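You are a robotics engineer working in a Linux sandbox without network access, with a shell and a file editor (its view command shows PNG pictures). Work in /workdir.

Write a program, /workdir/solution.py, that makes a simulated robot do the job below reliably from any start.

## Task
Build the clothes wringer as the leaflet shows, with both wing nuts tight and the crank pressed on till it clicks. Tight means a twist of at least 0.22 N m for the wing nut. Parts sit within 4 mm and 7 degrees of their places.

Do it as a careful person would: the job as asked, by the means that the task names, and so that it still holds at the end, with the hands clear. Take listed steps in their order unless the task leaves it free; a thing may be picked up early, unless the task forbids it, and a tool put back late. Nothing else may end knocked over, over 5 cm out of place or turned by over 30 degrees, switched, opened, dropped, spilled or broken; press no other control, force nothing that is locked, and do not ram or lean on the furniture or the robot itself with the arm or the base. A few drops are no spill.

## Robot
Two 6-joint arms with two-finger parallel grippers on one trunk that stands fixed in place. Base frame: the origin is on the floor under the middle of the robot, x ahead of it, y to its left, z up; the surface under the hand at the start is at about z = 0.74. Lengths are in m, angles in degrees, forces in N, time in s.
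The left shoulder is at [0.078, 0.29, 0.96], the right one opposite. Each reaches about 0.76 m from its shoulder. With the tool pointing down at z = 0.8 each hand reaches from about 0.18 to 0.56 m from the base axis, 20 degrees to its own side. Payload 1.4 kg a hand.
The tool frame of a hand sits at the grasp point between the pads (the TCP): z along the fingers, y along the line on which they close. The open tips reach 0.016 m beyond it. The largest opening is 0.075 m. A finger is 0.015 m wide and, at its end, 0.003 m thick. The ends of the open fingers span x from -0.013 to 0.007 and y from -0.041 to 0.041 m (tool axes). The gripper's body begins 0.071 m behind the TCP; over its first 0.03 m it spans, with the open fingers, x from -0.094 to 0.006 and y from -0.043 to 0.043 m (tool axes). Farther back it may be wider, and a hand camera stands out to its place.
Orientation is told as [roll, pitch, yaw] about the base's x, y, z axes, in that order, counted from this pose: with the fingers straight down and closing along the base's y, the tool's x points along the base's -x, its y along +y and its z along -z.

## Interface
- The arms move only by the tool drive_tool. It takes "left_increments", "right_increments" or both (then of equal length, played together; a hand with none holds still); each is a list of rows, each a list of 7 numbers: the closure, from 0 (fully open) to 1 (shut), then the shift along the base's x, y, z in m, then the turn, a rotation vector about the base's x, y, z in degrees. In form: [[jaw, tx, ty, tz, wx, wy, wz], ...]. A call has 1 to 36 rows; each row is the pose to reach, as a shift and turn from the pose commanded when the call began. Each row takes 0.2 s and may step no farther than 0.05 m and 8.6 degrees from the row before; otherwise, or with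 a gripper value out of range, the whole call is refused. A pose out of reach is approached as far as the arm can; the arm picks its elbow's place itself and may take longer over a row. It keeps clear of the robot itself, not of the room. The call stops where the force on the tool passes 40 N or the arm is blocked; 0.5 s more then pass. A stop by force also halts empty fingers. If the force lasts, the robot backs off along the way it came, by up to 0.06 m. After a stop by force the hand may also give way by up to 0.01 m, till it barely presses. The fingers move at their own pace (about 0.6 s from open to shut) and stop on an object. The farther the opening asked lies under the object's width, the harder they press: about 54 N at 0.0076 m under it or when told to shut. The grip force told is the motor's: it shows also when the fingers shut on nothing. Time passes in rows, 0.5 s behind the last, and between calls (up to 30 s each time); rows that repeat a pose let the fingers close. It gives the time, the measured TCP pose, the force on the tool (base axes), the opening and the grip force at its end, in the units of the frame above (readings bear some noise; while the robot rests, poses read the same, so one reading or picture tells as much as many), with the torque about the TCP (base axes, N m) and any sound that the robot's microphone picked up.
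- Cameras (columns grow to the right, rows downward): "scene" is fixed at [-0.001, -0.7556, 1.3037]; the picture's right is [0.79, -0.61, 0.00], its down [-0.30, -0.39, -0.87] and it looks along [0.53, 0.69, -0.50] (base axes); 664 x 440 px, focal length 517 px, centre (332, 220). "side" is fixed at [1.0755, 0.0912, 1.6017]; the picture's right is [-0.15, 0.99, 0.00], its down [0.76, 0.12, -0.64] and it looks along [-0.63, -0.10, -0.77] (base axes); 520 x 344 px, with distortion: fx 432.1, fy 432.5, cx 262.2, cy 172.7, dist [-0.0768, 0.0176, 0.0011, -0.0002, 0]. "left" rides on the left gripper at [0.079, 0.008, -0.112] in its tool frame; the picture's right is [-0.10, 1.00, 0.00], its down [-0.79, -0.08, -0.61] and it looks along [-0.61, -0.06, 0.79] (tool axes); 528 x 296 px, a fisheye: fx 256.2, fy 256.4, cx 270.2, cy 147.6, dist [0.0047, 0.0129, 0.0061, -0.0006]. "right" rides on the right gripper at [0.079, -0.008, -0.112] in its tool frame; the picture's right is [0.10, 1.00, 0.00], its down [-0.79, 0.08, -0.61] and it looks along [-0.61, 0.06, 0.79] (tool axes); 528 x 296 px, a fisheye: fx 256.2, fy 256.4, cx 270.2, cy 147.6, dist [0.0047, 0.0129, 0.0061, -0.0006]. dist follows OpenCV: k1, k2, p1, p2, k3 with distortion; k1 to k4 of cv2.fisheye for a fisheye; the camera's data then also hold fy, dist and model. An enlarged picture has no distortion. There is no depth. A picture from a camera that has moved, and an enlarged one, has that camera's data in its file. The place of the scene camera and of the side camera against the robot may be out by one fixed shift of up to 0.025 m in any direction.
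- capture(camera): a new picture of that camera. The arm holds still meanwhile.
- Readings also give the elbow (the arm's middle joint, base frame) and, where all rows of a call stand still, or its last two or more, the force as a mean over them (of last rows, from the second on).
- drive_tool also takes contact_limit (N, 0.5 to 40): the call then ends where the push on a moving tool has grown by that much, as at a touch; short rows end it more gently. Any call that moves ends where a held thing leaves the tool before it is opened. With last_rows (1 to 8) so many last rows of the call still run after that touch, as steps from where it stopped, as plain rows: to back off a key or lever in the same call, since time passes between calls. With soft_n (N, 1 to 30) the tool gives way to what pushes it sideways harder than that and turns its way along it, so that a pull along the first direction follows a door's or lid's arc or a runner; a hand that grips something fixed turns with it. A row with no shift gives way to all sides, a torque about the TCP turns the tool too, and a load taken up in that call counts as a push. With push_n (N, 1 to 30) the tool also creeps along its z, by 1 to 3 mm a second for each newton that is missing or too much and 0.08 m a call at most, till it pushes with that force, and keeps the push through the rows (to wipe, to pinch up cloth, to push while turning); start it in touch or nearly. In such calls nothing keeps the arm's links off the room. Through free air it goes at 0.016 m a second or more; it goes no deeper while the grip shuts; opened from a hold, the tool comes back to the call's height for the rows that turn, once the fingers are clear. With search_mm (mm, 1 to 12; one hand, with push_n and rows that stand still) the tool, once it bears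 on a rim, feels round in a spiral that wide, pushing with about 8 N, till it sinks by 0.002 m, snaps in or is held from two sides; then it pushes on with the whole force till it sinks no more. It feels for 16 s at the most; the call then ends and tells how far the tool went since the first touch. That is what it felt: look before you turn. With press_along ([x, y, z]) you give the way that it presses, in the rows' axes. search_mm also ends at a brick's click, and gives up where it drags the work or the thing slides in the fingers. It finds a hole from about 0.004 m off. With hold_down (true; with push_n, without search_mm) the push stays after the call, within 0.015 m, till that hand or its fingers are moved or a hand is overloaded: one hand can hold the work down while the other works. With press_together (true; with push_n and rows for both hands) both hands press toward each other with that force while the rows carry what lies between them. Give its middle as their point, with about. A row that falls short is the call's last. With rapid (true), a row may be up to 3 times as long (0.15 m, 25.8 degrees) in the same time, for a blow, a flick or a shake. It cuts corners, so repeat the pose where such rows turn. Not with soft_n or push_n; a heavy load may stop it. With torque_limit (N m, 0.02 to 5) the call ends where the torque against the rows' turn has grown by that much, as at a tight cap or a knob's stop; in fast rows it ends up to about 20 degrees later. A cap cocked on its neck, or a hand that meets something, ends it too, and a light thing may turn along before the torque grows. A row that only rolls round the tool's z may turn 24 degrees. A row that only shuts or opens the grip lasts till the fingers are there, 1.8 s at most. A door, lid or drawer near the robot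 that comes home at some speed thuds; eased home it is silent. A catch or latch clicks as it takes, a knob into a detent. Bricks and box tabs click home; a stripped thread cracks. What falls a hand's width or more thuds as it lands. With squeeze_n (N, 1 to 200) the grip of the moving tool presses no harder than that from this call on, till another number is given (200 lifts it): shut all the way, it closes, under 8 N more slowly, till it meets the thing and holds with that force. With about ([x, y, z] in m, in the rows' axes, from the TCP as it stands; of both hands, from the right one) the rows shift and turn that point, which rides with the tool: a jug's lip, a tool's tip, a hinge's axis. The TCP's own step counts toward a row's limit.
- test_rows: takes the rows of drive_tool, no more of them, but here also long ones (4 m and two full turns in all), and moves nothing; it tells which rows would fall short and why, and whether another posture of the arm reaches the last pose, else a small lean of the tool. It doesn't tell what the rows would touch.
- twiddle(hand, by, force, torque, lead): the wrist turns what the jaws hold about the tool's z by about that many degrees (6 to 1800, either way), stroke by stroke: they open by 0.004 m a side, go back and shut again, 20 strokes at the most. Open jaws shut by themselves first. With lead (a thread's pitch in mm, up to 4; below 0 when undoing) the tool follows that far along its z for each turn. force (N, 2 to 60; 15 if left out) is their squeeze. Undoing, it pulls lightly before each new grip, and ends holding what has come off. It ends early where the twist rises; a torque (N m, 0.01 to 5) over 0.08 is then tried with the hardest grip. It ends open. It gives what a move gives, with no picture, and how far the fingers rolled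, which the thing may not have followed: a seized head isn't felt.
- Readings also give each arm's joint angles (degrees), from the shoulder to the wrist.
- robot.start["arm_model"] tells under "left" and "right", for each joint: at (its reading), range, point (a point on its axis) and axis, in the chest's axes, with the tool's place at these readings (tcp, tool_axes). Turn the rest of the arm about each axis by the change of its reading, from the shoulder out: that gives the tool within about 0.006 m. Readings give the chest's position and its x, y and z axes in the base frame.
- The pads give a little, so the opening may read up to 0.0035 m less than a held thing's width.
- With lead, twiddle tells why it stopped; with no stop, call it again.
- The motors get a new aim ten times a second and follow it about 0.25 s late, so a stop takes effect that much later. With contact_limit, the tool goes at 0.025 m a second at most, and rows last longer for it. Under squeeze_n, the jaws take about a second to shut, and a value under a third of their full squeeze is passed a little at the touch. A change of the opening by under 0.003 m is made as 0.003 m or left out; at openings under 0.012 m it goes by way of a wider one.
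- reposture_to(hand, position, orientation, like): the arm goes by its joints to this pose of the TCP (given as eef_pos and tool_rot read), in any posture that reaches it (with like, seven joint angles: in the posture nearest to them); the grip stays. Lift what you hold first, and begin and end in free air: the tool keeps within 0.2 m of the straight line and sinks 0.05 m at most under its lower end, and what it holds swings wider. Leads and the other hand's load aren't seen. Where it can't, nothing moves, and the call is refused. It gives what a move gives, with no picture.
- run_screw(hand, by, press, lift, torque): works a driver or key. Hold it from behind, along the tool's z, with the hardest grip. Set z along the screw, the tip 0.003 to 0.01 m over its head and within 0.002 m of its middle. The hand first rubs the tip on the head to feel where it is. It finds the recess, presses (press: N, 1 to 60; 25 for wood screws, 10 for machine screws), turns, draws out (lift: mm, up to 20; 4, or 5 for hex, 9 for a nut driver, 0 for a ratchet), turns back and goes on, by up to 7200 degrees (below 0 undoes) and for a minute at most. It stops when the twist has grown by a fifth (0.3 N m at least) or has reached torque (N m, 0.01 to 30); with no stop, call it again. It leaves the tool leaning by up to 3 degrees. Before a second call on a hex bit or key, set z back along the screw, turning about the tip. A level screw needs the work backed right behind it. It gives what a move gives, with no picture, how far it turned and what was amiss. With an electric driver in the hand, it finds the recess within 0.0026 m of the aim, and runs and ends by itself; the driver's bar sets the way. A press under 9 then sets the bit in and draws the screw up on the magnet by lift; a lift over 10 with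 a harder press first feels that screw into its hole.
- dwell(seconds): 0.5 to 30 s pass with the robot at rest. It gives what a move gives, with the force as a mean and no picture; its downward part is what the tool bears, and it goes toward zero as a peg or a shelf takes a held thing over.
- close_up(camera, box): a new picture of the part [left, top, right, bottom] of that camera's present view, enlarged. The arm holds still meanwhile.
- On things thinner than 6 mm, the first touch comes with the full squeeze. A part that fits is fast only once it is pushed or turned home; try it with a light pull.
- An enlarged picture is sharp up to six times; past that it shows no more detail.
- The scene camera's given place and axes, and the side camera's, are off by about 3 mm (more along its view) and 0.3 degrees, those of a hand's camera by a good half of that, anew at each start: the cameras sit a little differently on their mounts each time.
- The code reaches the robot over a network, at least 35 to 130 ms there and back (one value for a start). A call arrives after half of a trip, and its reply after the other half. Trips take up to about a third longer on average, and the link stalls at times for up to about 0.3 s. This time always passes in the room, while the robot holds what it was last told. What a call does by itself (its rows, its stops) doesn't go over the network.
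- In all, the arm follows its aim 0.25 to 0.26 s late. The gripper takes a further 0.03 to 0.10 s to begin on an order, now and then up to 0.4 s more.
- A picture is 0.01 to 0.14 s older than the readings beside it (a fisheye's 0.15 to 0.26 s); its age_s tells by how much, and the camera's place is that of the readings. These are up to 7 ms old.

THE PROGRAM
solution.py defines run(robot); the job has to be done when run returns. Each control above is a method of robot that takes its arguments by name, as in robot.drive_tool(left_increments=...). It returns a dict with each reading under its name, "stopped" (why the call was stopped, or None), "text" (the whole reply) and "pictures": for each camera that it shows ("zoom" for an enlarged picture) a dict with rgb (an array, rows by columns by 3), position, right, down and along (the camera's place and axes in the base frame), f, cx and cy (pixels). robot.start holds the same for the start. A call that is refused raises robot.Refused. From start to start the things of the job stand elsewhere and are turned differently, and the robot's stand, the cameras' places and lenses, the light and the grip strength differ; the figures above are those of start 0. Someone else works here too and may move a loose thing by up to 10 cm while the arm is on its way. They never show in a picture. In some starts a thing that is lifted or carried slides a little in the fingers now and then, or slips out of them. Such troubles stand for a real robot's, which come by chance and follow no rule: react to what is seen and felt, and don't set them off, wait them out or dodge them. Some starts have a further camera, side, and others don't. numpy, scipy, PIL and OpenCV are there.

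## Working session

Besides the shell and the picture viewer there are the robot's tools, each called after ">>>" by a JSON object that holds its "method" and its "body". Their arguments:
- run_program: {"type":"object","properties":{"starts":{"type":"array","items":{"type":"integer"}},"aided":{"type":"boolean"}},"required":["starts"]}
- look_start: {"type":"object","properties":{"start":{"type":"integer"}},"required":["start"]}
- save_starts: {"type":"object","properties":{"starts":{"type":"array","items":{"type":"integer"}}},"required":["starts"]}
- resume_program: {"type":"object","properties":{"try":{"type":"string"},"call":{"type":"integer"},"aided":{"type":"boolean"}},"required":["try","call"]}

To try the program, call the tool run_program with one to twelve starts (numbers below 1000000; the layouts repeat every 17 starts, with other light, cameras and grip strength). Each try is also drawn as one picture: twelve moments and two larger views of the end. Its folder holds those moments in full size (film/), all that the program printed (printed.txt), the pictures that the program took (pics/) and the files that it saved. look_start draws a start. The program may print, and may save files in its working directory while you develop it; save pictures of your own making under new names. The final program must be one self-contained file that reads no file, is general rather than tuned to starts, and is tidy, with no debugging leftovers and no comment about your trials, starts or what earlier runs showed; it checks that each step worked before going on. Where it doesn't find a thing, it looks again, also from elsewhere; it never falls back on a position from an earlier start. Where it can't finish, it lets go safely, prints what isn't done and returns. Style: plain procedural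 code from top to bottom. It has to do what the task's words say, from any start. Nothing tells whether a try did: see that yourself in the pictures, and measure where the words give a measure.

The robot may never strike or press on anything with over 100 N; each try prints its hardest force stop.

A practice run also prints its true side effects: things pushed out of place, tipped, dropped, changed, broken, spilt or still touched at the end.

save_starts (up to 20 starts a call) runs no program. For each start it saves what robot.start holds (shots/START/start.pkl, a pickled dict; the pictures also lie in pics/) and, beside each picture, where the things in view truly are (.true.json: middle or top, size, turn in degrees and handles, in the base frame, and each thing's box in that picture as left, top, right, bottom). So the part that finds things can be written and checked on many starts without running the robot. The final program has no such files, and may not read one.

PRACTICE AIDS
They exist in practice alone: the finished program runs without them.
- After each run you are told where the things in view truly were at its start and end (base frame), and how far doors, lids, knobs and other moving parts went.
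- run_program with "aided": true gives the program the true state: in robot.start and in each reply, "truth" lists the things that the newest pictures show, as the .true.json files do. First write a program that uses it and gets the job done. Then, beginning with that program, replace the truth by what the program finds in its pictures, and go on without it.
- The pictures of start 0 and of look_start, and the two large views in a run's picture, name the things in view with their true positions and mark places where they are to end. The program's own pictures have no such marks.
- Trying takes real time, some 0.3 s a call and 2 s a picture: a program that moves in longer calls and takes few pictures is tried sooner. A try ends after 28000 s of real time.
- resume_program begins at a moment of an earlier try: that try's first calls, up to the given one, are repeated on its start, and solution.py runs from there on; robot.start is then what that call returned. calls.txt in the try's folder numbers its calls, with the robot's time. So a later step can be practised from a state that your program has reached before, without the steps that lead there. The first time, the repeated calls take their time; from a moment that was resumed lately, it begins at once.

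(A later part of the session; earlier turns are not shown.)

View /workdir/runs/002_start0/film.png

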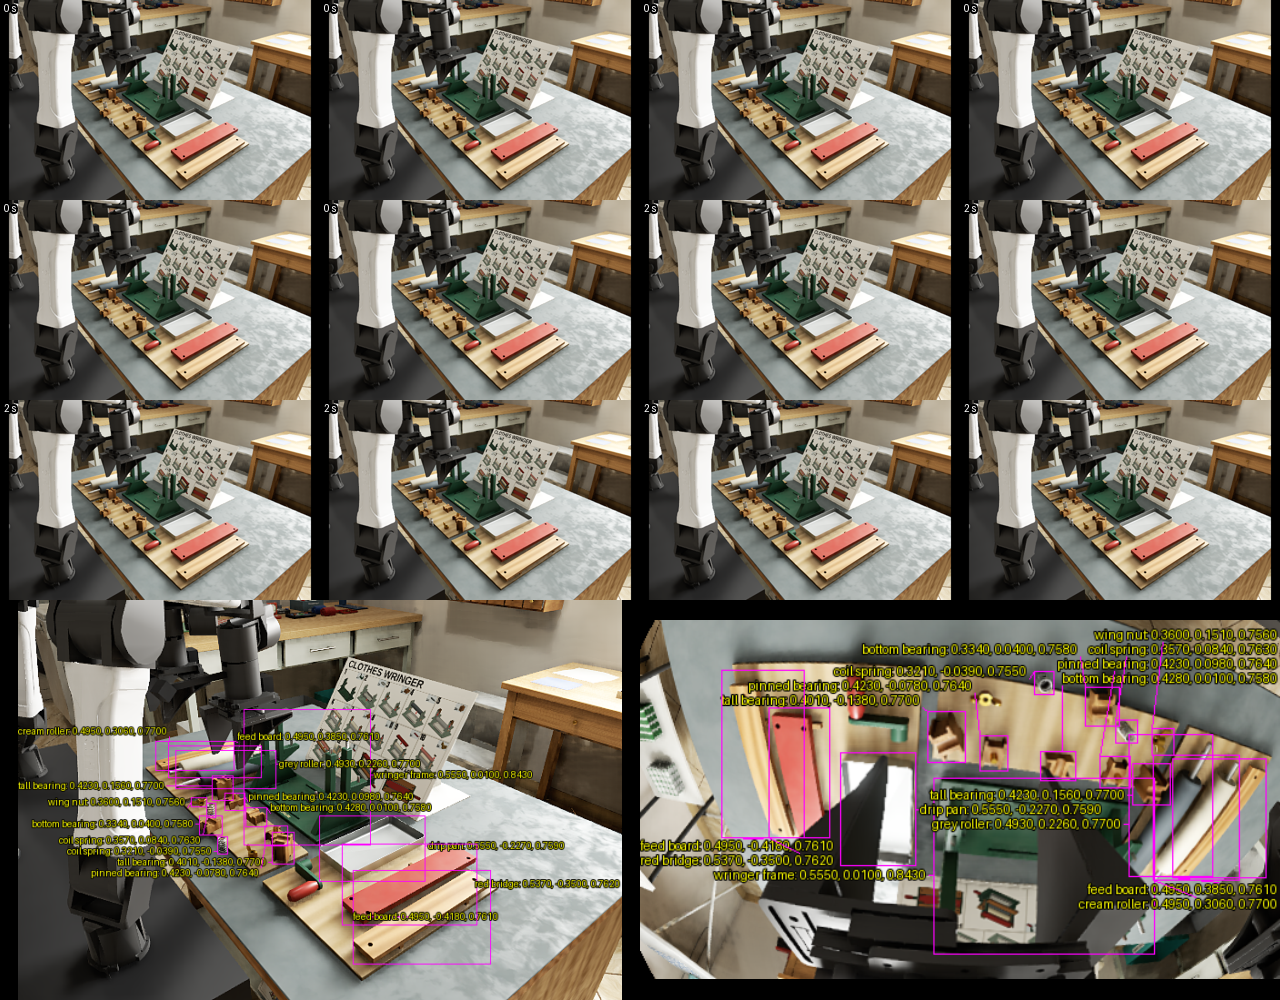

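```bash
cd /workdir; cat > /tmp/a.py <<'EOF'
import json,pickle,glob,cv2,numpy as np,os
for s in range(17):
    d=pickle.load(open(f'shots/{s}/start.pkl','rb'))
    print('==',s,list(d['pictures'].keys()),'chest',d['chest position'],np.round(d['chest axes'],2).tolist(),'L',d['left_eef_pos'],d['left_tool_rot'],'R',d['right_eef_pos'], 'scene',d['pictures']['scene']['position'],d['pictures']['scene']['f'], 'side', d['pictures']['side']['position'] if 'side' in d['pictures'] else None)
    t=json.load(open(f'shots/{s}/pics/000_scene.true.json'))['things']
    for x in t: print('   ',x['name'],x['centre'],x['yaw'],x['tilt'],x['foot_top_z'], x['size'] if s==0 or x['name'] in('crank',) or 'crank' in x['name'] else '')
EOF
python3 /tmp/a.py
```

```text
== 0 ['scene', 'right', 'left', 'side'] chest [-0.0, -0.0, 0.9601] [[1.0, 0.0, 0.0], [0.0, 1.0, 0.0], [0.0, 0.0, 1.0]] L [0.2992, 0.1458, 0.9904] [-0.5, 0.0, -0.3] R [0.3093, -0.1246, 0.99] scene [-1.0000e-03 -7.5560e-01  1.3037e+00] 517.0 side [1.0755 0.0912 1.6017]
    wringer frame [0.555, 0.01, 0.843] -90.0 0 [0.74, 0.946] [0.3, 0.15, 0.206]
    drip pan [0.555, -0.227, 0.759] 0.0 0 [0.748, 0.77] [0.2, 0.1, 0.022]
    bottom bearing [0.428, 0.01, 0.758] 2.0 0 [0.748, 0.768] [0.027, 0.038, 0.02]
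    tall bearing [0.423, 0.156, 0.77] -90.0 0 [0.748, 0.793] [0.027, 0.038, 0.045]
    pinned bearing [0.423, 0.098, 0.764] -90.0 0 [0.748, 0.78] [0.027, 0.038, 0.032]
    coil spring [0.357, 0.084, 0.763] -55.0 0 [0.748, 0.779] [0.017, 0.017, 0.031]
    feed board [0.495, 0.385, 0.761] 0.0 0 [0.756, 0.766] [0.28, 0.046, 0.01]
    bottom bearing [0.334, 0.04, 0.758] -77.0 0 [0.748, 0.768] [0.027, 0.038, 0.02]
    tall bearing [0.401, -0.138, 0.77] -56.0 0 [0.748, 0.793] [0.027, 0.038, 0.045]
    pinned bearing [0.423, -0.078, 0.764] -90.0 0 [0.748, 0.78] [0.027, 0.038, 0.032]
    coil spring [0.321, -0.039, 0.755] 87.0 0 [0.74, 0.771] [0.017, 0.017, 0.031]
    feed board [0.495, -0.418, 0.761] 0.0 0 [0.756, 0.766] [0.28, 0.046, 0.01]
    grey roller [0.493, 0.226, 0.77] -90.0 90 [0.747, 0.793] [0.044, 0.044, 0.312]
    cream roller [0.495, 0.306, 0.77] -90.0 90 [0.747, 0.793] [0.044, 0.044, 0.284]
    red bridge [0.537, -0.35, 0.762] -1.0 0 [0.756, 0.768] [0.28, 0.056, 0.012]
    wing nut [0.36, 0.151, 0.756] -177.0 90 [0.748, 0.764] [0.036, 0.016, 0.021]
== 1 ['scene', 'right', 'left', 'side'] chest [0.0, 0.0, 0.9601] [[1.0, 0.0, 0.0], [0.0, 1.0, 0.0], [0.0, 0.0, 1.0]] L [0.3127, 0.1173, 0.9908] [-0.6, -0.4, -0.2] R [0.2882, -0.168, 0.9899] scene [0.0536 0.8008 1.0926] 590.6 side [ 0.587  -0.6055  1.69  ]
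    wringer frame [0.555, -0.04, 0.843] -90.0 0 [0.74, 0.946] 
    drip pan [0.557, -0.278, 0.759] 0.0 0 [0.748, 0.77] 
    bottom bearing [0.393, 0.053, 0.758] 102.0 0 [0.748, 0.768] 
    tall bearing [0.423, 0.106, 0.77] -90.0 0 [0.748, 0.793] 
    pinned bearing [0.314, -0.076, 0.76] 96.0 15 [0.74, 0.781] 
    coil spring [0.307, -0.026, 0.748] -90.0 90 [0.737, 0.759] 
    feed board [0.495, 0.335, 0.761] 0.0 0 [0.756, 0.766] 
    bottom bearing [0.444, -0.073, 0.758] -48.0 0 [0.748, 0.768] 
    tall bearing [0.446, -0.184, 0.77] -27.0 0 [0.748, 0.793] 
    pinned bearing [0.423, -0.128, 0.764] -90.0 0 [0.748, 0.78] 
    coil spring [0.378, -0.003, 0.763] 145.0 0 [0.748, 0.779] 
    feed board [0.497, -0.469, 0.761] 0.0 0 [0.756, 0.766] 
    grey roller [0.493, 0.176, 0.77] -90.0 90 [0.747, 0.793] 
    cream roller [0.495, 0.256, 0.77] -90.0 90 [0.747, 0.793] 
    red bridge [0.497, -0.386, 0.762] 0.0 0 [0.756, 0.768] 
    wing nut [0.323, 0.066, 0.748] 46.0 89 [0.734, 0.761] 
== 2 ['scene', 'right', 'left', 'side'] chest [0.0, -0.0001, 0.96] [[1.0, 0.0, 0.0], [0.0, 1.0, 0.0], [0.0, 0.0, 1.0]] L [0.2514, 0.4743, 1.0167] [0.8, -0.3, 0.3] R [0.2724, -0.4479, 0.9864] scene [0.3427 0.9453 1.1503] 556.9 side [0.2341 0.5631 1.699 ]
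    wringer frame [0.605, 0.06, 0.843] -90.0 0 [0.74, 0.946] 
    drip pan [0.605, -0.177, 0.759] 0.0 0 [0.748, 0.77] 
    bottom bearing [0.486, 0.042, 0.758] 123.0 0 [0.748, 0.768] 
    tall bearing [0.492, 0.174, 0.77] 5.0 0 [0.748, 0.793] 
    pinned bearing [0.383, -0.029, 0.764] 163.0 0 [0.748, 0.78] 
    coil spring [0.385, 0.031, 0.763] 145.0 0 [0.748, 0.779] 
    feed board [0.545, 0.435, 0.761] 0.0 0 [0.756, 0.766] 
    bottom bearing [0.367, 0.08, 0.755] -157.0 22 [0.74, 0.77] 
    tall bearing [0.473, -0.086, 0.77] -90.0 0 [0.748, 0.793] 
    pinned bearing [0.473, -0.028, 0.764] -90.0 0 [0.748, 0.78] 
    coil spring [0.427, 0.026, 0.763] 105.0 0 [0.748, 0.779] 
    feed board [0.545, -0.368, 0.761] 0.0 0 [0.756, 0.766] 
    grey roller [0.543, 0.276, 0.77] -90.0 90 [0.747, 0.793] 
    cream roller [0.545, 0.356, 0.77] -90.0 90 [0.747, 0.793] 
    red bridge [0.545, -0.285, 0.762] 0.0 0 [0.756, 0.768] 
    wing nut [0.421, 0.163, 0.756] 138.0 90 [0.748, 0.764] 
== 3 ['scene', 'right', 'left', 'side'] chest [-0.0, -0.0001, 0.96] [[1.0, 0.0, 0.0], [0.0, 1.0, 0.0], [0.0, 0.0, 1.0]] L [0.3116, 0.1212, 0.9914] [-0.6, -0.2, 0.1] R [0.3149, -0.1135, 0.9906] scene [-0.0302  0.7503  1.1541] 570.4 side [0.5757 0.6936 1.5198]
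    wringer frame [0.555, 0.01, 0.843] -90.0 0 [0.74, 0.946] 
    drip pan [0.555, -0.233, 0.759] -1.0 0 [0.748, 0.77] 
    bottom bearing [0.366, -0.072, 0.758] 174.0 0 [0.748, 0.768] 
    tall bearing [0.423, 0.156, 0.77] -90.0 0 [0.748, 0.793] 
    pinned bearing [0.423, 0.098, 0.764] -90.0 0 [0.748, 0.78] 
    coil spring [0.374, 0.013, 0.763] -165.0 0 [0.748, 0.779] 
    feed board [0.495, 0.385, 0.761] 0.0 0 [0.756, 0.766] 
    bottom bearing [0.423, -0.02, 0.758] -90.0 0 [0.748, 0.768] 
    tall bearing [0.423, -0.136, 0.77] -90.0 0 [0.748, 0.793] 
    pinned bearing [0.423, -0.078, 0.764] -90.0 0 [0.748, 0.78] 
    coil spring [0.352, 0.081, 0.763] 43.0 0 [0.748, 0.779] 
    feed board [0.491, -0.423, 0.761] -1.0 0 [0.756, 0.766] 
    grey roller [0.493, 0.226, 0.77] -90.0 90 [0.747, 0.793] 
    cream roller [0.495, 0.306, 0.77] -90.0 90 [0.747, 0.793] 
    red bridge [0.493, -0.34, 0.762] -1.0 0 [0.756, 0.768] 
    wing nut [0.333, 0.139, 0.756] 125.0 84 [0.741, 0.77] 
== 4 ['scene', 'right', 'left', 'side'] chest [0.0001, 0.0, 0.9602] [[1.0, 0.0, 0.0], [0.0, 1.0, 0.0], [0.0, 0.0, 1.0]] L [0.2669, 0.0519, 0.9924] [-1.0, -0.1, -0.3] R [0.3281, -0.2612, 0.9899] scene [0.2836 0.781  1.075 ] 562.8 side [ 1.0084 -0.1981  1.6696]
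    wringer frame [0.555, -0.09, 0.843] -90.0 0 [0.74, 0.946] 
    drip pan [0.555, -0.327, 0.759] 0.0 0 [0.748, 0.77] 
    bottom bearing [0.323, -0.128, 0.756] -107.0 18 [0.74, 0.773] 
    tall bearing [0.423, 0.056, 0.77] -90.0 0 [0.748, 0.793] 
    pinned bearing [0.423, -0.002, 0.764] -90.0 0 [0.748, 0.78] 
    coil spring [0.444, -0.052, 0.763] -12.0 0 [0.748, 0.779] 
    feed board [0.495, 0.285, 0.761] 0.0 0 [0.756, 0.766] 
    bottom bearing [0.371, -0.05, 0.758] 75.0 0 [0.748, 0.768] 
    tall bearing [0.423, -0.236, 0.77] -90.0 0 [0.748, 0.793] 
    pinned bearing [0.423, -0.178, 0.764] -90.0 0 [0.748, 0.78] 
    coil spring [0.315, -0.054, 0.755] 22.0 0 [0.74, 0.771] 
    feed board [0.495, -0.518, 0.761] 0.0 0 [0.756, 0.766] 
    grey roller [0.493, 0.126, 0.77] -90.0 90 [0.747, 0.793] 
    cream roller [0.495, 0.206, 0.77] -90.0 90 [0.747, 0.793] 
    red bridge [0.495, -0.435, 0.762] 0.0 0 [0.756, 0.768] 
    wing nut [0.354, 0.02, 0.758] -90.0 0 [0.748, 0.769] 
== 5 ['scene', 'right', 'left', 'side'] chest [0.0002, -0.0001, 0.9601] [[1.0, 0.0, 0.0], [0.0, 1.0, 0.0], [0.0, 0.0, 1.0]] L [0.2932, 0.1627, 0.9904] [0.2, -0.5, -0.1] R [0.3158, -0.1086, 0.99] scene [ 0.1598 -0.8485  1.3121] 541.1 side [0.9076 0.4384 1.511 ]
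    wringer frame [0.455, 0.01, 0.843] -90.0 0 [0.74, 0.946] 
    drip pan [0.455, -0.227, 0.759] 0.0 0 [0.748, 0.77] 
    bottom bearing [0.343, 0.033, 0.758] 13.0 0 [0.748, 0.768] 
    tall bearing [0.323, 0.156, 0.77] -90.0 0 [0.748, 0.793] 
    pinned bearing [0.3, 0.093, 0.764] -69.0 0 [0.748, 0.78] 
    coil spring [0.291, -0.036, 0.763] 52.0 0 [0.748, 0.779] 
    feed board [0.395, 0.385, 0.761] 0.0 0 [0.756, 0.766] 
    bottom bearing [0.215, 0.046, 0.754] 21.0 20 [0.74, 0.769] 
    tall bearing [0.347, -0.111, 0.77] -178.0 0 [0.748, 0.793] 
    pinned bearing [0.227, -0.042, 0.761] 108.0 18 [0.74, 0.782] 
    coil spring [0.301, 0.012, 0.763] -155.0 0 [0.748, 0.779] 
    feed board [0.395, -0.418, 0.761] 0.0 0 [0.756, 0.766] 
    grey roller [0.393, 0.226, 0.77] -90.0 90 [0.747, 0.793] 
    cream roller [0.395, 0.306, 0.77] -90.0 90 [0.747, 0.793] 
    red bridge [0.395, -0.335, 0.762] 0.0 0 [0.756, 0.768] 
    wing nut [0.251, 0.147, 0.755] 172.0 90 [0.742, 0.768] 
== 6 ['scene', 'right', 'left', 'side'] chest [-0.0001, -0.0001, 0.9601] [[1.0, 0.0, 0.0], [0.0, 1.0, 0.0], [0.0, 0.0, 1.0]] L [0.2714, 0.0406, 0.9909] [-0.1, -0.7, -0.3] R [0.3336, -0.2102, 0.99] scene [ 0.1337 -0.9627  1.2354] 569.5 side [1.1275 0.0604 1.464 ]
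    wringer frame [0.505, -0.09, 0.843] -90.0 0 [0.74, 0.946] 
    drip pan [0.505, -0.327, 0.759] 0.0 0 [0.748, 0.77] 
    bottom bearing [0.359, -0.071, 0.758] -71.0 0 [0.748, 0.768] 
    tall bearing [0.373, 0.056, 0.77] -90.0 0 [0.748, 0.793] 
    pinned bearing [0.348, -0.005, 0.764] 3.0 0 [0.748, 0.78] 
    coil spring [0.261, -0.085, 0.755] -125.0 0 [0.74, 0.771] 
    feed board [0.445, 0.285, 0.761] 0.0 0 [0.756, 0.766] 
    bottom bearing [0.313, -0.152, 0.758] 106.0 0 [0.748, 0.768] 
    tall bearing [0.373, -0.236, 0.77] -90.0 0 [0.748, 0.793] 
    pinned bearing [0.373, -0.178, 0.764] -90.0 0 [0.748, 0.78] 
    coil spring [0.417, -0.041, 0.755] 35.0 61 [0.737, 0.773] 
    feed board [0.445, -0.518, 0.761] 0.0 0 [0.756, 0.766] 
    grey roller [0.443, 0.126, 0.77] -90.0 90 [0.747, 0.793] 
    cream roller [0.445, 0.206, 0.77] -90.0 90 [0.747, 0.793] 
    red bridge [0.445, -0.435, 0.762] 0.0 0 [0.756, 0.768] 
    wing nut [0.28, 0.05, 0.756] -123.0 90 [0.748, 0.764] 
== 7 ['scene', 'right', 'left', 'side'] chest [0.0, 0.0, 0.9601] [[1.0, 0.0, 0.0], [0.0, 1.0, 0.0], [0.0, 0.0, 1.0]] L [0.2782, 0.4423, 0.9873] [1.0, 0.1, 0.2] R [0.3318, -0.2133, 0.9902] scene [ 0.1051 -1.211   1.269 ] 604.4 side [0.1075 0.3872 1.6937]
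    wringer frame [0.605, -0.04, 0.843] -90.0 0 [0.74, 0.946] 
    drip pan [0.605, -0.277, 0.759] 0.0 0 [0.748, 0.77] 
    bottom bearing [0.45, 0.005, 0.758] -64.0 0 [0.748, 0.768] 
    tall bearing [0.473, 0.106, 0.77] -90.0 0 [0.748, 0.793] 
    pinned bearing [0.477, -0.074, 0.764] -79.0 0 [0.748, 0.78] 
    coil spring [0.472, 0.054, 0.763] 129.0 0 [0.748, 0.779] 
    feed board [0.545, 0.335, 0.761] 0.0 0 [0.756, 0.766] 
    bottom bearing [0.363, -0.11, 0.75] -6.0 0 [0.74, 0.76] 
    tall bearing [0.473, -0.186, 0.77] -90.0 0 [0.748, 0.793] 
    pinned bearing [0.462, -0.133, 0.764] 119.0 0 [0.748, 0.78] 
    coil spring [0.425, -0.081, 0.763] -154.0 0 [0.748, 0.779] 
    feed board [0.545, -0.468, 0.761] 0.0 0 [0.756, 0.766] 
    grey roller [0.543, 0.176, 0.77] -90.0 90 [0.747, 0.793] 
    cream roller [0.545, 0.256, 0.77] -90.0 90 [0.747, 0.793] 
    red bridge [0.545, -0.385, 0.762] 0.0 0 [0.756, 0.768] 
    wing nut [0.416, 0.105, 0.756] 51.0 90 [0.748, 0.764] 
== 8 ['scene', 'right', 'left', 'side'] chest [-0.0001, 0.0002, 0.96] [[1.0, 0.0, 0.0], [0.0, 1.0, 0.0], [0.0, 0.0, 1.0]] L [0.3088, 0.2489, 1.0219] [0.5, -0.4, 0.0] R [0.2738, -0.0184, 0.9906] scene [0.052  0.8837 1.1719] 539.8 side [ 1.1208 -0.0642  1.5548]
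    wringer frame [0.555, 0.11, 0.843] -90.0 0 [0.74, 0.946] 
    drip pan [0.558, -0.135, 0.759] -1.0 0 [0.748, 0.77] 
    bottom bearing [0.423, 0.14, 0.758] -90.0 0 [0.748, 0.768] 
    tall bearing [0.39, 0.249, 0.77] 96.0 0 [0.748, 0.793] 
    pinned bearing [0.423, 0.198, 0.764] -90.0 0 [0.748, 0.78] 
    coil spring [0.338, 0.054, 0.763] -120.0 0 [0.748, 0.779] 
    feed board [0.495, 0.485, 0.761] 0.0 0 [0.756, 0.766] 
    bottom bearing [0.423, 0.08, 0.758] -90.0 0 [0.748, 0.768] 
    tall bearing [0.423, -0.036, 0.77] -90.0 0 [0.748, 0.793] 
    pinned bearing [0.316, 0.155, 0.761] 111.0 15 [0.74, 0.782] 
    coil spring [0.301, 0.092, 0.748] -87.0 90 [0.737, 0.759] 
    feed board [0.493, -0.324, 0.761] -1.0 0 [0.756, 0.766] 
    grey roller [0.493, 0.326, 0.77] -90.0 90 [0.747, 0.793] 
    cream roller [0.495, 0.406, 0.77] -90.0 90 [0.747, 0.793] 
    red bridge [0.495, -0.241, 0.762] -1.0 0 [0.756, 0.768] 
    wing nut [0.323, 0.221, 0.748] 174.0 89 [0.734, 0.761] 
== 9 ['scene', 'right', 'left', 'side'] chest [-0.0002, -0.0001, 0.9598] [[1.0, 0.0, 0.0], [0.0, 1.0, 0.0], [0.0, 0.0, 1.0]] L [0.3153, 0.1068, 0.9911] [-0.6, -0.1, -0.3] R [0.2967, -0.1525, 0.9901] scene [ 0.0335 -1.2678  1.2259] 604.4 side [ 0.0449 -0.7085  1.5324]
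    wringer frame [0.455, -0.04, 0.843] -90.0 0 [0.74, 0.946] 
    drip pan [0.455, -0.277, 0.759] 0.0 0 [0.748, 0.77] 
    bottom bearing [0.231, -0.035, 0.758] -66.0 0 [0.748, 0.768] 
    tall bearing [0.323, 0.106, 0.77] -90.0 0 [0.748, 0.793] 
    pinned bearing [0.323, 0.048, 0.764] -90.0 0 [0.748, 0.78] 
    coil spring [0.205, 0.015, 0.748] -90.0 90 [0.737, 0.759] 
    feed board [0.395, 0.335, 0.761] 0.0 0 [0.756, 0.766] 
    bottom bearing [0.358, -0.071, 0.755] 0.0 27 [0.74, 0.77] 
    tall bearing [0.323, -0.186, 0.77] -90.0 0 [0.748, 0.793] 
    pinned bearing [0.351, -0.128, 0.761] 97.0 18 [0.74, 0.782] 
    coil spring [0.245, -0.114, 0.763] -72.0 0 [0.748, 0.779] 
    feed board [0.395, -0.468, 0.761] 0.0 0 [0.756, 0.766] 
    grey roller [0.393, 0.176, 0.77] -90.0 90 [0.747, 0.793] 
    cream roller [0.395, 0.256, 0.77] -90.0 90 [0.747, 0.793] 
    red bridge [0.368, -0.377, 0.762] 3.0 0 [0.756, 0.768] 
    wing nut [0.255, 0.108, 0.756] -54.0 90 [0.748, 0.764] 
== 10 ['scene', 'right', 'left', 'side'] chest [-0.0, 0.0, 0.9599] [[1.0, 0.0, 0.0], [0.0, 1.0, 0.0], [0.0, 0.0, 1.0]] L [0.2855, 0.1754, 0.9898] [0.3, -0.5, -0.2] R [0.2531, -0.1058, 1.0244] scene [-0.0989  0.8301  1.0884] 604.4 side [ 0.582  -0.6163  1.5789]
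    wringer frame [0.505, 0.06, 0.843] -90.0 0 [0.74, 0.946] 
    drip pan [0.505, -0.177, 0.759] 0.0 0 [0.748, 0.77] 
    bottom bearing [0.38, 0.09, 0.758] -92.0 0 [0.748, 0.768] 
    tall bearing [0.359, 0.203, 0.77] 135.0 0 [0.748, 0.793] 
    pinned bearing [0.314, 0.025, 0.764] -118.0 0 [0.748, 0.78] 
    coil spring [0.29, -0.023, 0.763] -60.0 0 [0.748, 0.779] 
    feed board [0.445, 0.435, 0.761] 0.0 0 [0.756, 0.766] 
    bottom bearing [0.283, 0.124, 0.757] -80.0 21 [0.74, 0.774] 
    tall bearing [0.374, -0.086, 0.77] -92.0 0 [0.748, 0.793] 
    pinned bearing [0.376, -0.028, 0.764] -92.0 0 [0.748, 0.78] 
    coil spring [0.403, 0.007, 0.763] -94.0 0 [0.748, 0.779] 
    feed board [0.445, -0.368, 0.761] 0.0 0 [0.756, 0.766] 
    grey roller [0.443, 0.276, 0.77] -90.0 90 [0.747, 0.793] 
    cream roller [0.445, 0.356, 0.77] -90.0 90 [0.747, 0.793] 
    red bridge [0.445, -0.285, 0.762] 0.0 0 [0.756, 0.768] 
    wing nut [0.314, 0.172, 0.758] -92.0 0 [0.748, 0.769] 
== 11 ['scene', 'right', 'left', 'side'] chest [-0.0001, 0.0001, 0.96] [[1.0, 0.0, 0.0], [0.0, 1.0, 0.0], [0.0, 0.0, 1.0]] L [0.2735, 0.0317, 0.9935] [-0.7, -1.2, -0.3] R [0.3308, -0.2749, 0.9903] scene [0.0178 0.6925 1.1635] 568.8 side [-0.0291 -1.0782  1.658 ]
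    wringer frame [0.555, -0.09, 0.843] -90.0 0 [0.74, 0.946] 
    drip pan [0.555, -0.327, 0.759] 0.0 0 [0.748, 0.77] 
    bottom bearing [0.315, -0.143, 0.754] -34.0 21 [0.74, 0.769] 
    tall bearing [0.445, 0.021, 0.77] -176.0 0 [0.748, 0.793] 
    pinned bearing [0.387, -0.042, 0.764] 132.0 0 [0.748, 0.78] 
    coil spring [0.369, -0.117, 0.763] -2.0 0 [0.748, 0.779] 
    feed board [0.495, 0.285, 0.761] 0.0 0 [0.756, 0.766] 
    bottom bearing [0.446, -0.064, 0.758] 180.0 0 [0.748, 0.768] 
    tall bearing [0.423, -0.236, 0.77] -90.0 0 [0.748, 0.793] 
    pinned bearing [0.423, -0.178, 0.764] -90.0 0 [0.748, 0.78] 
    coil spring [0.311, -0.04, 0.755] 75.0 0 [0.74, 0.771] 
    feed board [0.495, -0.518, 0.761] 0.0 0 [0.756, 0.766] 
    grey roller [0.493, 0.126, 0.77] -90.0 90 [0.747, 0.793] 
    cream roller [0.495, 0.206, 0.77] -90.0 90 [0.747, 0.793] 
    red bridge [0.495, -0.435, 0.762] 0.0 0 [0.756, 0.768] 
    wing nut [0.354, 0.02, 0.758] -90.0 0 [0.748, 0.769] 
== 12 ['scene', 'right', 'left', 'side'] chest [0.0, -0.0, 0.96] [[1.0, 0.0, 0.0], [0.0, 1.0, 0.0], [0.0, 0.0, 1.0]] L [0.2645, 0.0633, 0.991] [-0.4, 0.2, -0.3] R [0.2913, -0.1622, 0.9902] scene [ 0.0843 -0.8659  1.2804] 490.4 side [ 0.9342 -0.2694  1.6639]
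    wringer frame [0.505, -0.04, 0.843] -90.0 0 [0.74, 0.946] 
    drip pan [0.505, -0.277, 0.759] 0.0 0 [0.748, 0.77] 
    bottom bearing [0.394, -0.035, 0.758] 18.0 0 [0.748, 0.768] 
    tall bearing [0.392, 0.1, 0.77] -10.0 0 [0.748, 0.793] 
    pinned bearing [0.373, 0.048, 0.764] -90.0 0 [0.748, 0.78] 
    coil spring [0.264, 0.049, 0.755] 128.0 0 [0.74, 0.771] 
    feed board [0.445, 0.335, 0.761] 0.0 0 [0.756, 0.766] 
    bottom bearing [0.308, -0.035, 0.758] -87.0 0 [0.748, 0.768] 
    tall bearing [0.373, -0.186, 0.77] -90.0 0 [0.748, 0.793] 
    pinned bearing [0.373, -0.128, 0.764] -90.0 0 [0.748, 0.78] 
    coil spring [0.317, -0.096, 0.763] -33.0 0 [0.748, 0.779] 
    feed board [0.445, -0.468, 0.761] 0.0 0 [0.756, 0.766] 
    grey roller [0.443, 0.176, 0.77] -90.0 90 [0.747, 0.793] 
    cream roller [0.445, 0.256, 0.77] -90.0 90 [0.747, 0.793] 
    red bridge [0.445, -0.385, 0.762] 0.0 0 [0.756, 0.768] 
    wing nut [0.328, 0.091, 0.756] -67.0 90 [0.748, 0.764] 
== 13 ['scene', 'right', 'left', 'side'] chest [-0.0001, -0.0001, 0.96] [[1.0, 0.0, 0.0], [0.0, 1.0, 0.0], [0.0, 0.0, 1.0]] L [0.2577, 0.0869, 0.991] [-0.7, 0.1, -0.2] R [0.3297, -0.2165, 0.9898] scene [0.0303 0.7624 1.2299] 546.3 side [ 0.0238 -0.8118  1.4007]
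    wringer frame [0.505, -0.04, 0.843] -90.0 0 [0.74, 0.946] 
    drip pan [0.505, -0.277, 0.759] 0.0 0 [0.748, 0.77] 
    bottom bearing [0.263, 0.042, 0.754] -122.0 18 [0.74, 0.768] 
    tall bearing [0.373, 0.106, 0.77] -90.0 0 [0.748, 0.793] 
    pinned bearing [0.368, -0.024, 0.764] 178.0 0 [0.748, 0.78] 
    coil spring [0.325, -0.008, 0.763] 46.0 0 [0.748, 0.779] 
    feed board [0.445, 0.335, 0.761] 0.0 0 [0.756, 0.766] 
    bottom bearing [0.373, -0.07, 0.758] -90.0 0 [0.748, 0.768] 
    tall bearing [0.297, -0.135, 0.77] 123.0 0 [0.748, 0.793] 
    pinned bearing [0.373, -0.128, 0.764] -90.0 0 [0.748, 0.78] 
    coil spring [0.314, 0.037, 0.763] 51.0 0 [0.748, 0.779] 
    feed board [0.445, -0.468, 0.761] 0.0 0 [0.756, 0.766] 
    grey roller [0.443, 0.176, 0.77] -90.0 90 [0.747, 0.793] 
    cream roller [0.445, 0.256, 0.77] -90.0 90 [0.747, 0.793] 
    red bridge [0.445, -0.385, 0.762] 0.0 0 [0.756, 0.768] 
    wing nut [0.315, 0.09, 0.755] 54.0 90 [0.742, 0.768] 
== 14 ['scene', 'right', 'left', 'side'] chest [-0.0001, -0.0, 0.9599] [[1.0, 0.0, 0.0], [0.0, 1.0, 0.0], [0.0, 0.0, 1.0]] L [0.336, 0.2994, 0.9897] [-0.1, -0.1, -0.1] R [0.2674, -0.0483, 0.9901] scene [ 0.1033 -0.7568  1.246 ] 496.0 side [1.0834 0.2411 1.9662]
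    wringer frame [0.455, 0.11, 0.843] -90.0 0 [0.74, 0.946] 
    drip pan [0.455, -0.127, 0.759] 0.0 0 [0.748, 0.77] 
    bottom bearing [0.335, 0.124, 0.758] -33.0 0 [0.748, 0.768] 
    tall bearing [0.323, 0.256, 0.77] -90.0 0 [0.748, 0.793] 
    pinned bearing [0.323, 0.198, 0.764] -90.0 0 [0.748, 0.78] 
    coil spring [0.22, 0.187, 0.755] -111.0 0 [0.74, 0.771] 
    feed board [0.395, 0.485, 0.761] 0.0 0 [0.756, 0.766] 
    bottom bearing [0.257, 0.147, 0.758] -178.0 0 [0.748, 0.768] 
    tall bearing [0.323, -0.036, 0.77] -90.0 0 [0.748, 0.793] 
    pinned bearing [0.331, 0.048, 0.764] 117.0 0 [0.748, 0.78] 
    coil spring [0.247, 0.098, 0.763] 131.0 0 [0.748, 0.779] 
    feed board [0.395, -0.318, 0.761] 0.0 0 [0.756, 0.766] 
    grey roller [0.393, 0.326, 0.77] -90.0 90 [0.747, 0.793] 
    cream roller [0.395, 0.406, 0.77] -90.0 90 [0.747, 0.793] 
    red bridge [0.395, -0.235, 0.762] 0.0 0 [0.756, 0.768] 
    wing nut [0.274, 0.256, 0.756] 110.0 90 [0.748, 0.764] 
== 15 ['scene', 'right', 'left', 'side'] chest [-0.0002, 0.0002, 0.96] [[1.0, 0.0, 0.0], [0.0, 1.0, 0.0], [0.0, 0.0, 1.0]] L [0.2642, 0.0761, 0.9906] [0.0, -0.7, -0.2] R [0.3361, -0.2801, 0.9898] scene [0.2159 0.7783 1.0818] 564.9 side [ 0.1556 -0.8656  1.4242]
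    wringer frame [0.505, -0.09, 0.843] -90.0 0 [0.74, 0.946] 
    drip pan [0.505, -0.327, 0.759] 0.0 0 [0.748, 0.77] 
    bottom bearing [0.373, -0.06, 0.758] -90.0 0 [0.748, 0.768] 
    tall bearing [0.352, 0.061, 0.77] -173.0 0 [0.748, 0.793] 
    pinned bearing [0.373, -0.002, 0.764] -90.0 0 [0.748, 0.78] 
    coil spring [0.253, -0.024, 0.748] 88.0 90 [0.737, 0.759] 
    feed board [0.445, 0.285, 0.761] 0.0 0 [0.756, 0.766] 
    bottom bearing [0.342, -0.115, 0.758] -178.0 0 [0.748, 0.768] 
    tall bearing [0.373, -0.236, 0.77] -90.0 0 [0.748, 0.793] 
    pinned bearing [0.342, -0.179, 0.764] 14.0 0 [0.748, 0.78] 
    coil spring [0.263, -0.116, 0.755] 68.0 0 [0.74, 0.771] 
    feed board [0.445, -0.518, 0.761] 0.0 0 [0.756, 0.766] 
    grey roller [0.443, 0.126, 0.77] -90.0 90 [0.747, 0.793] 
    cream roller [0.445, 0.206, 0.77] -90.0 90 [0.747, 0.793] 
    red bridge [0.445, -0.435, 0.762] 0.0 0 [0.756, 0.768] 
    wing nut [0.304, 0.02, 0.758] -90.0 0 [0.748, 0.769] 
== 16 ['scene', 'right', 'left', 'side'] chest [-0.0, 0.0, 0.9599] [[1.0, 0.0, 0.0], [0.0, 1.0, 0.0], [0.0, 0.0, 1.0]] L [0.3216, 0.2896, 0.99] [0.4, -0.3, 0.0] R [0.3055, -0.3829, 0.9866] scene [0.1522 0.9655 1.1155] 574.9 side [ 0.0032 -0.3228  1.7126]
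    wringer frame [0.555, 0.11, 0.843] -90.0 0 [0.74, 0.946] 
    drip pan [0.556, -0.128, 0.759] -1.0 0 [0.748, 0.77] 
    bottom bearing [0.315, 0.121, 0.75] -5.0 0 [0.74, 0.76] 
    tall bearing [0.423, 0.256, 0.77] -90.0 0 [0.748, 0.793] 
    pinned bearing [0.423, 0.198, 0.764] -90.0 0 [0.748, 0.78] 
    coil spring [0.436, 0.162, 0.763] 179.0 0 [0.748, 0.779] 
    feed board [0.495, 0.485, 0.761] 0.0 0 [0.756, 0.766] 
    bottom bearing [0.423, 0.08, 0.758] -90.0 0 [0.748, 0.768] 
    tall bearing [0.351, -0.004, 0.77] -109.0 0 [0.748, 0.793] 
    pinned bearing [0.423, 0.022, 0.764] -90.0 0 [0.748, 0.78] 
    coil spring [0.317, 0.159, 0.755] 97.0 0 [0.74, 0.771] 
    feed board [0.491, -0.318, 0.761] -1.0 0 [0.756, 0.766] 
    grey roller [0.493, 0.326, 0.77] -90.0 90 [0.747, 0.793] 
    cream roller [0.495, 0.406, 0.77] -90.0 90 [0.747, 0.793] 
    red bridge [0.493, -0.235, 0.762] -1.0 0 [0.756, 0.768] 
    wing nut [0.354, 0.22, 0.758] -90.0 0 [0.748, 0.769] 
```

```bash
cd /workdir; mkdir -p v; cat > /tmp/b.py <<'EOF'
import json,pickle,glob,cv2,numpy as np,os
def sheet(ims,n):
    h,w=ims[0].shape[:2]
    while len(ims)%n: ims.append(np.zeros_like(ims[0]))
    return np.vstack([np.hstack(ims[i:i+n]) for i in range(0,len(ims),n)])
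for cam in ['scene','side','left','right']:
    ims=[]
    for s in range(17):
        d=pickle.load(open(f'shots/{s}/start.pkl','rb'))
        if cam in d['pictures']:
            im=d['pictures'][cam]['rgb'][:,:,::-1].copy()
            cv2.putText(im,str(s),(5,25),0,1,(0,255,255),2)
            ims.append(im)
    cv2.imwrite(f'v/{cam}_a.png',sheet(ims[:9],3))
    if len(ims)>9: cv2.imwrite(f'v/{cam}_b.png',sheet(ims[9:],3))
EOF
python3 /tmp/b.py; ls v
```

```text
left_a.png
left_b.png
right_a.png
right_b.png
scene_a.png
scene_b.png
side_a.png
side_b.png
```

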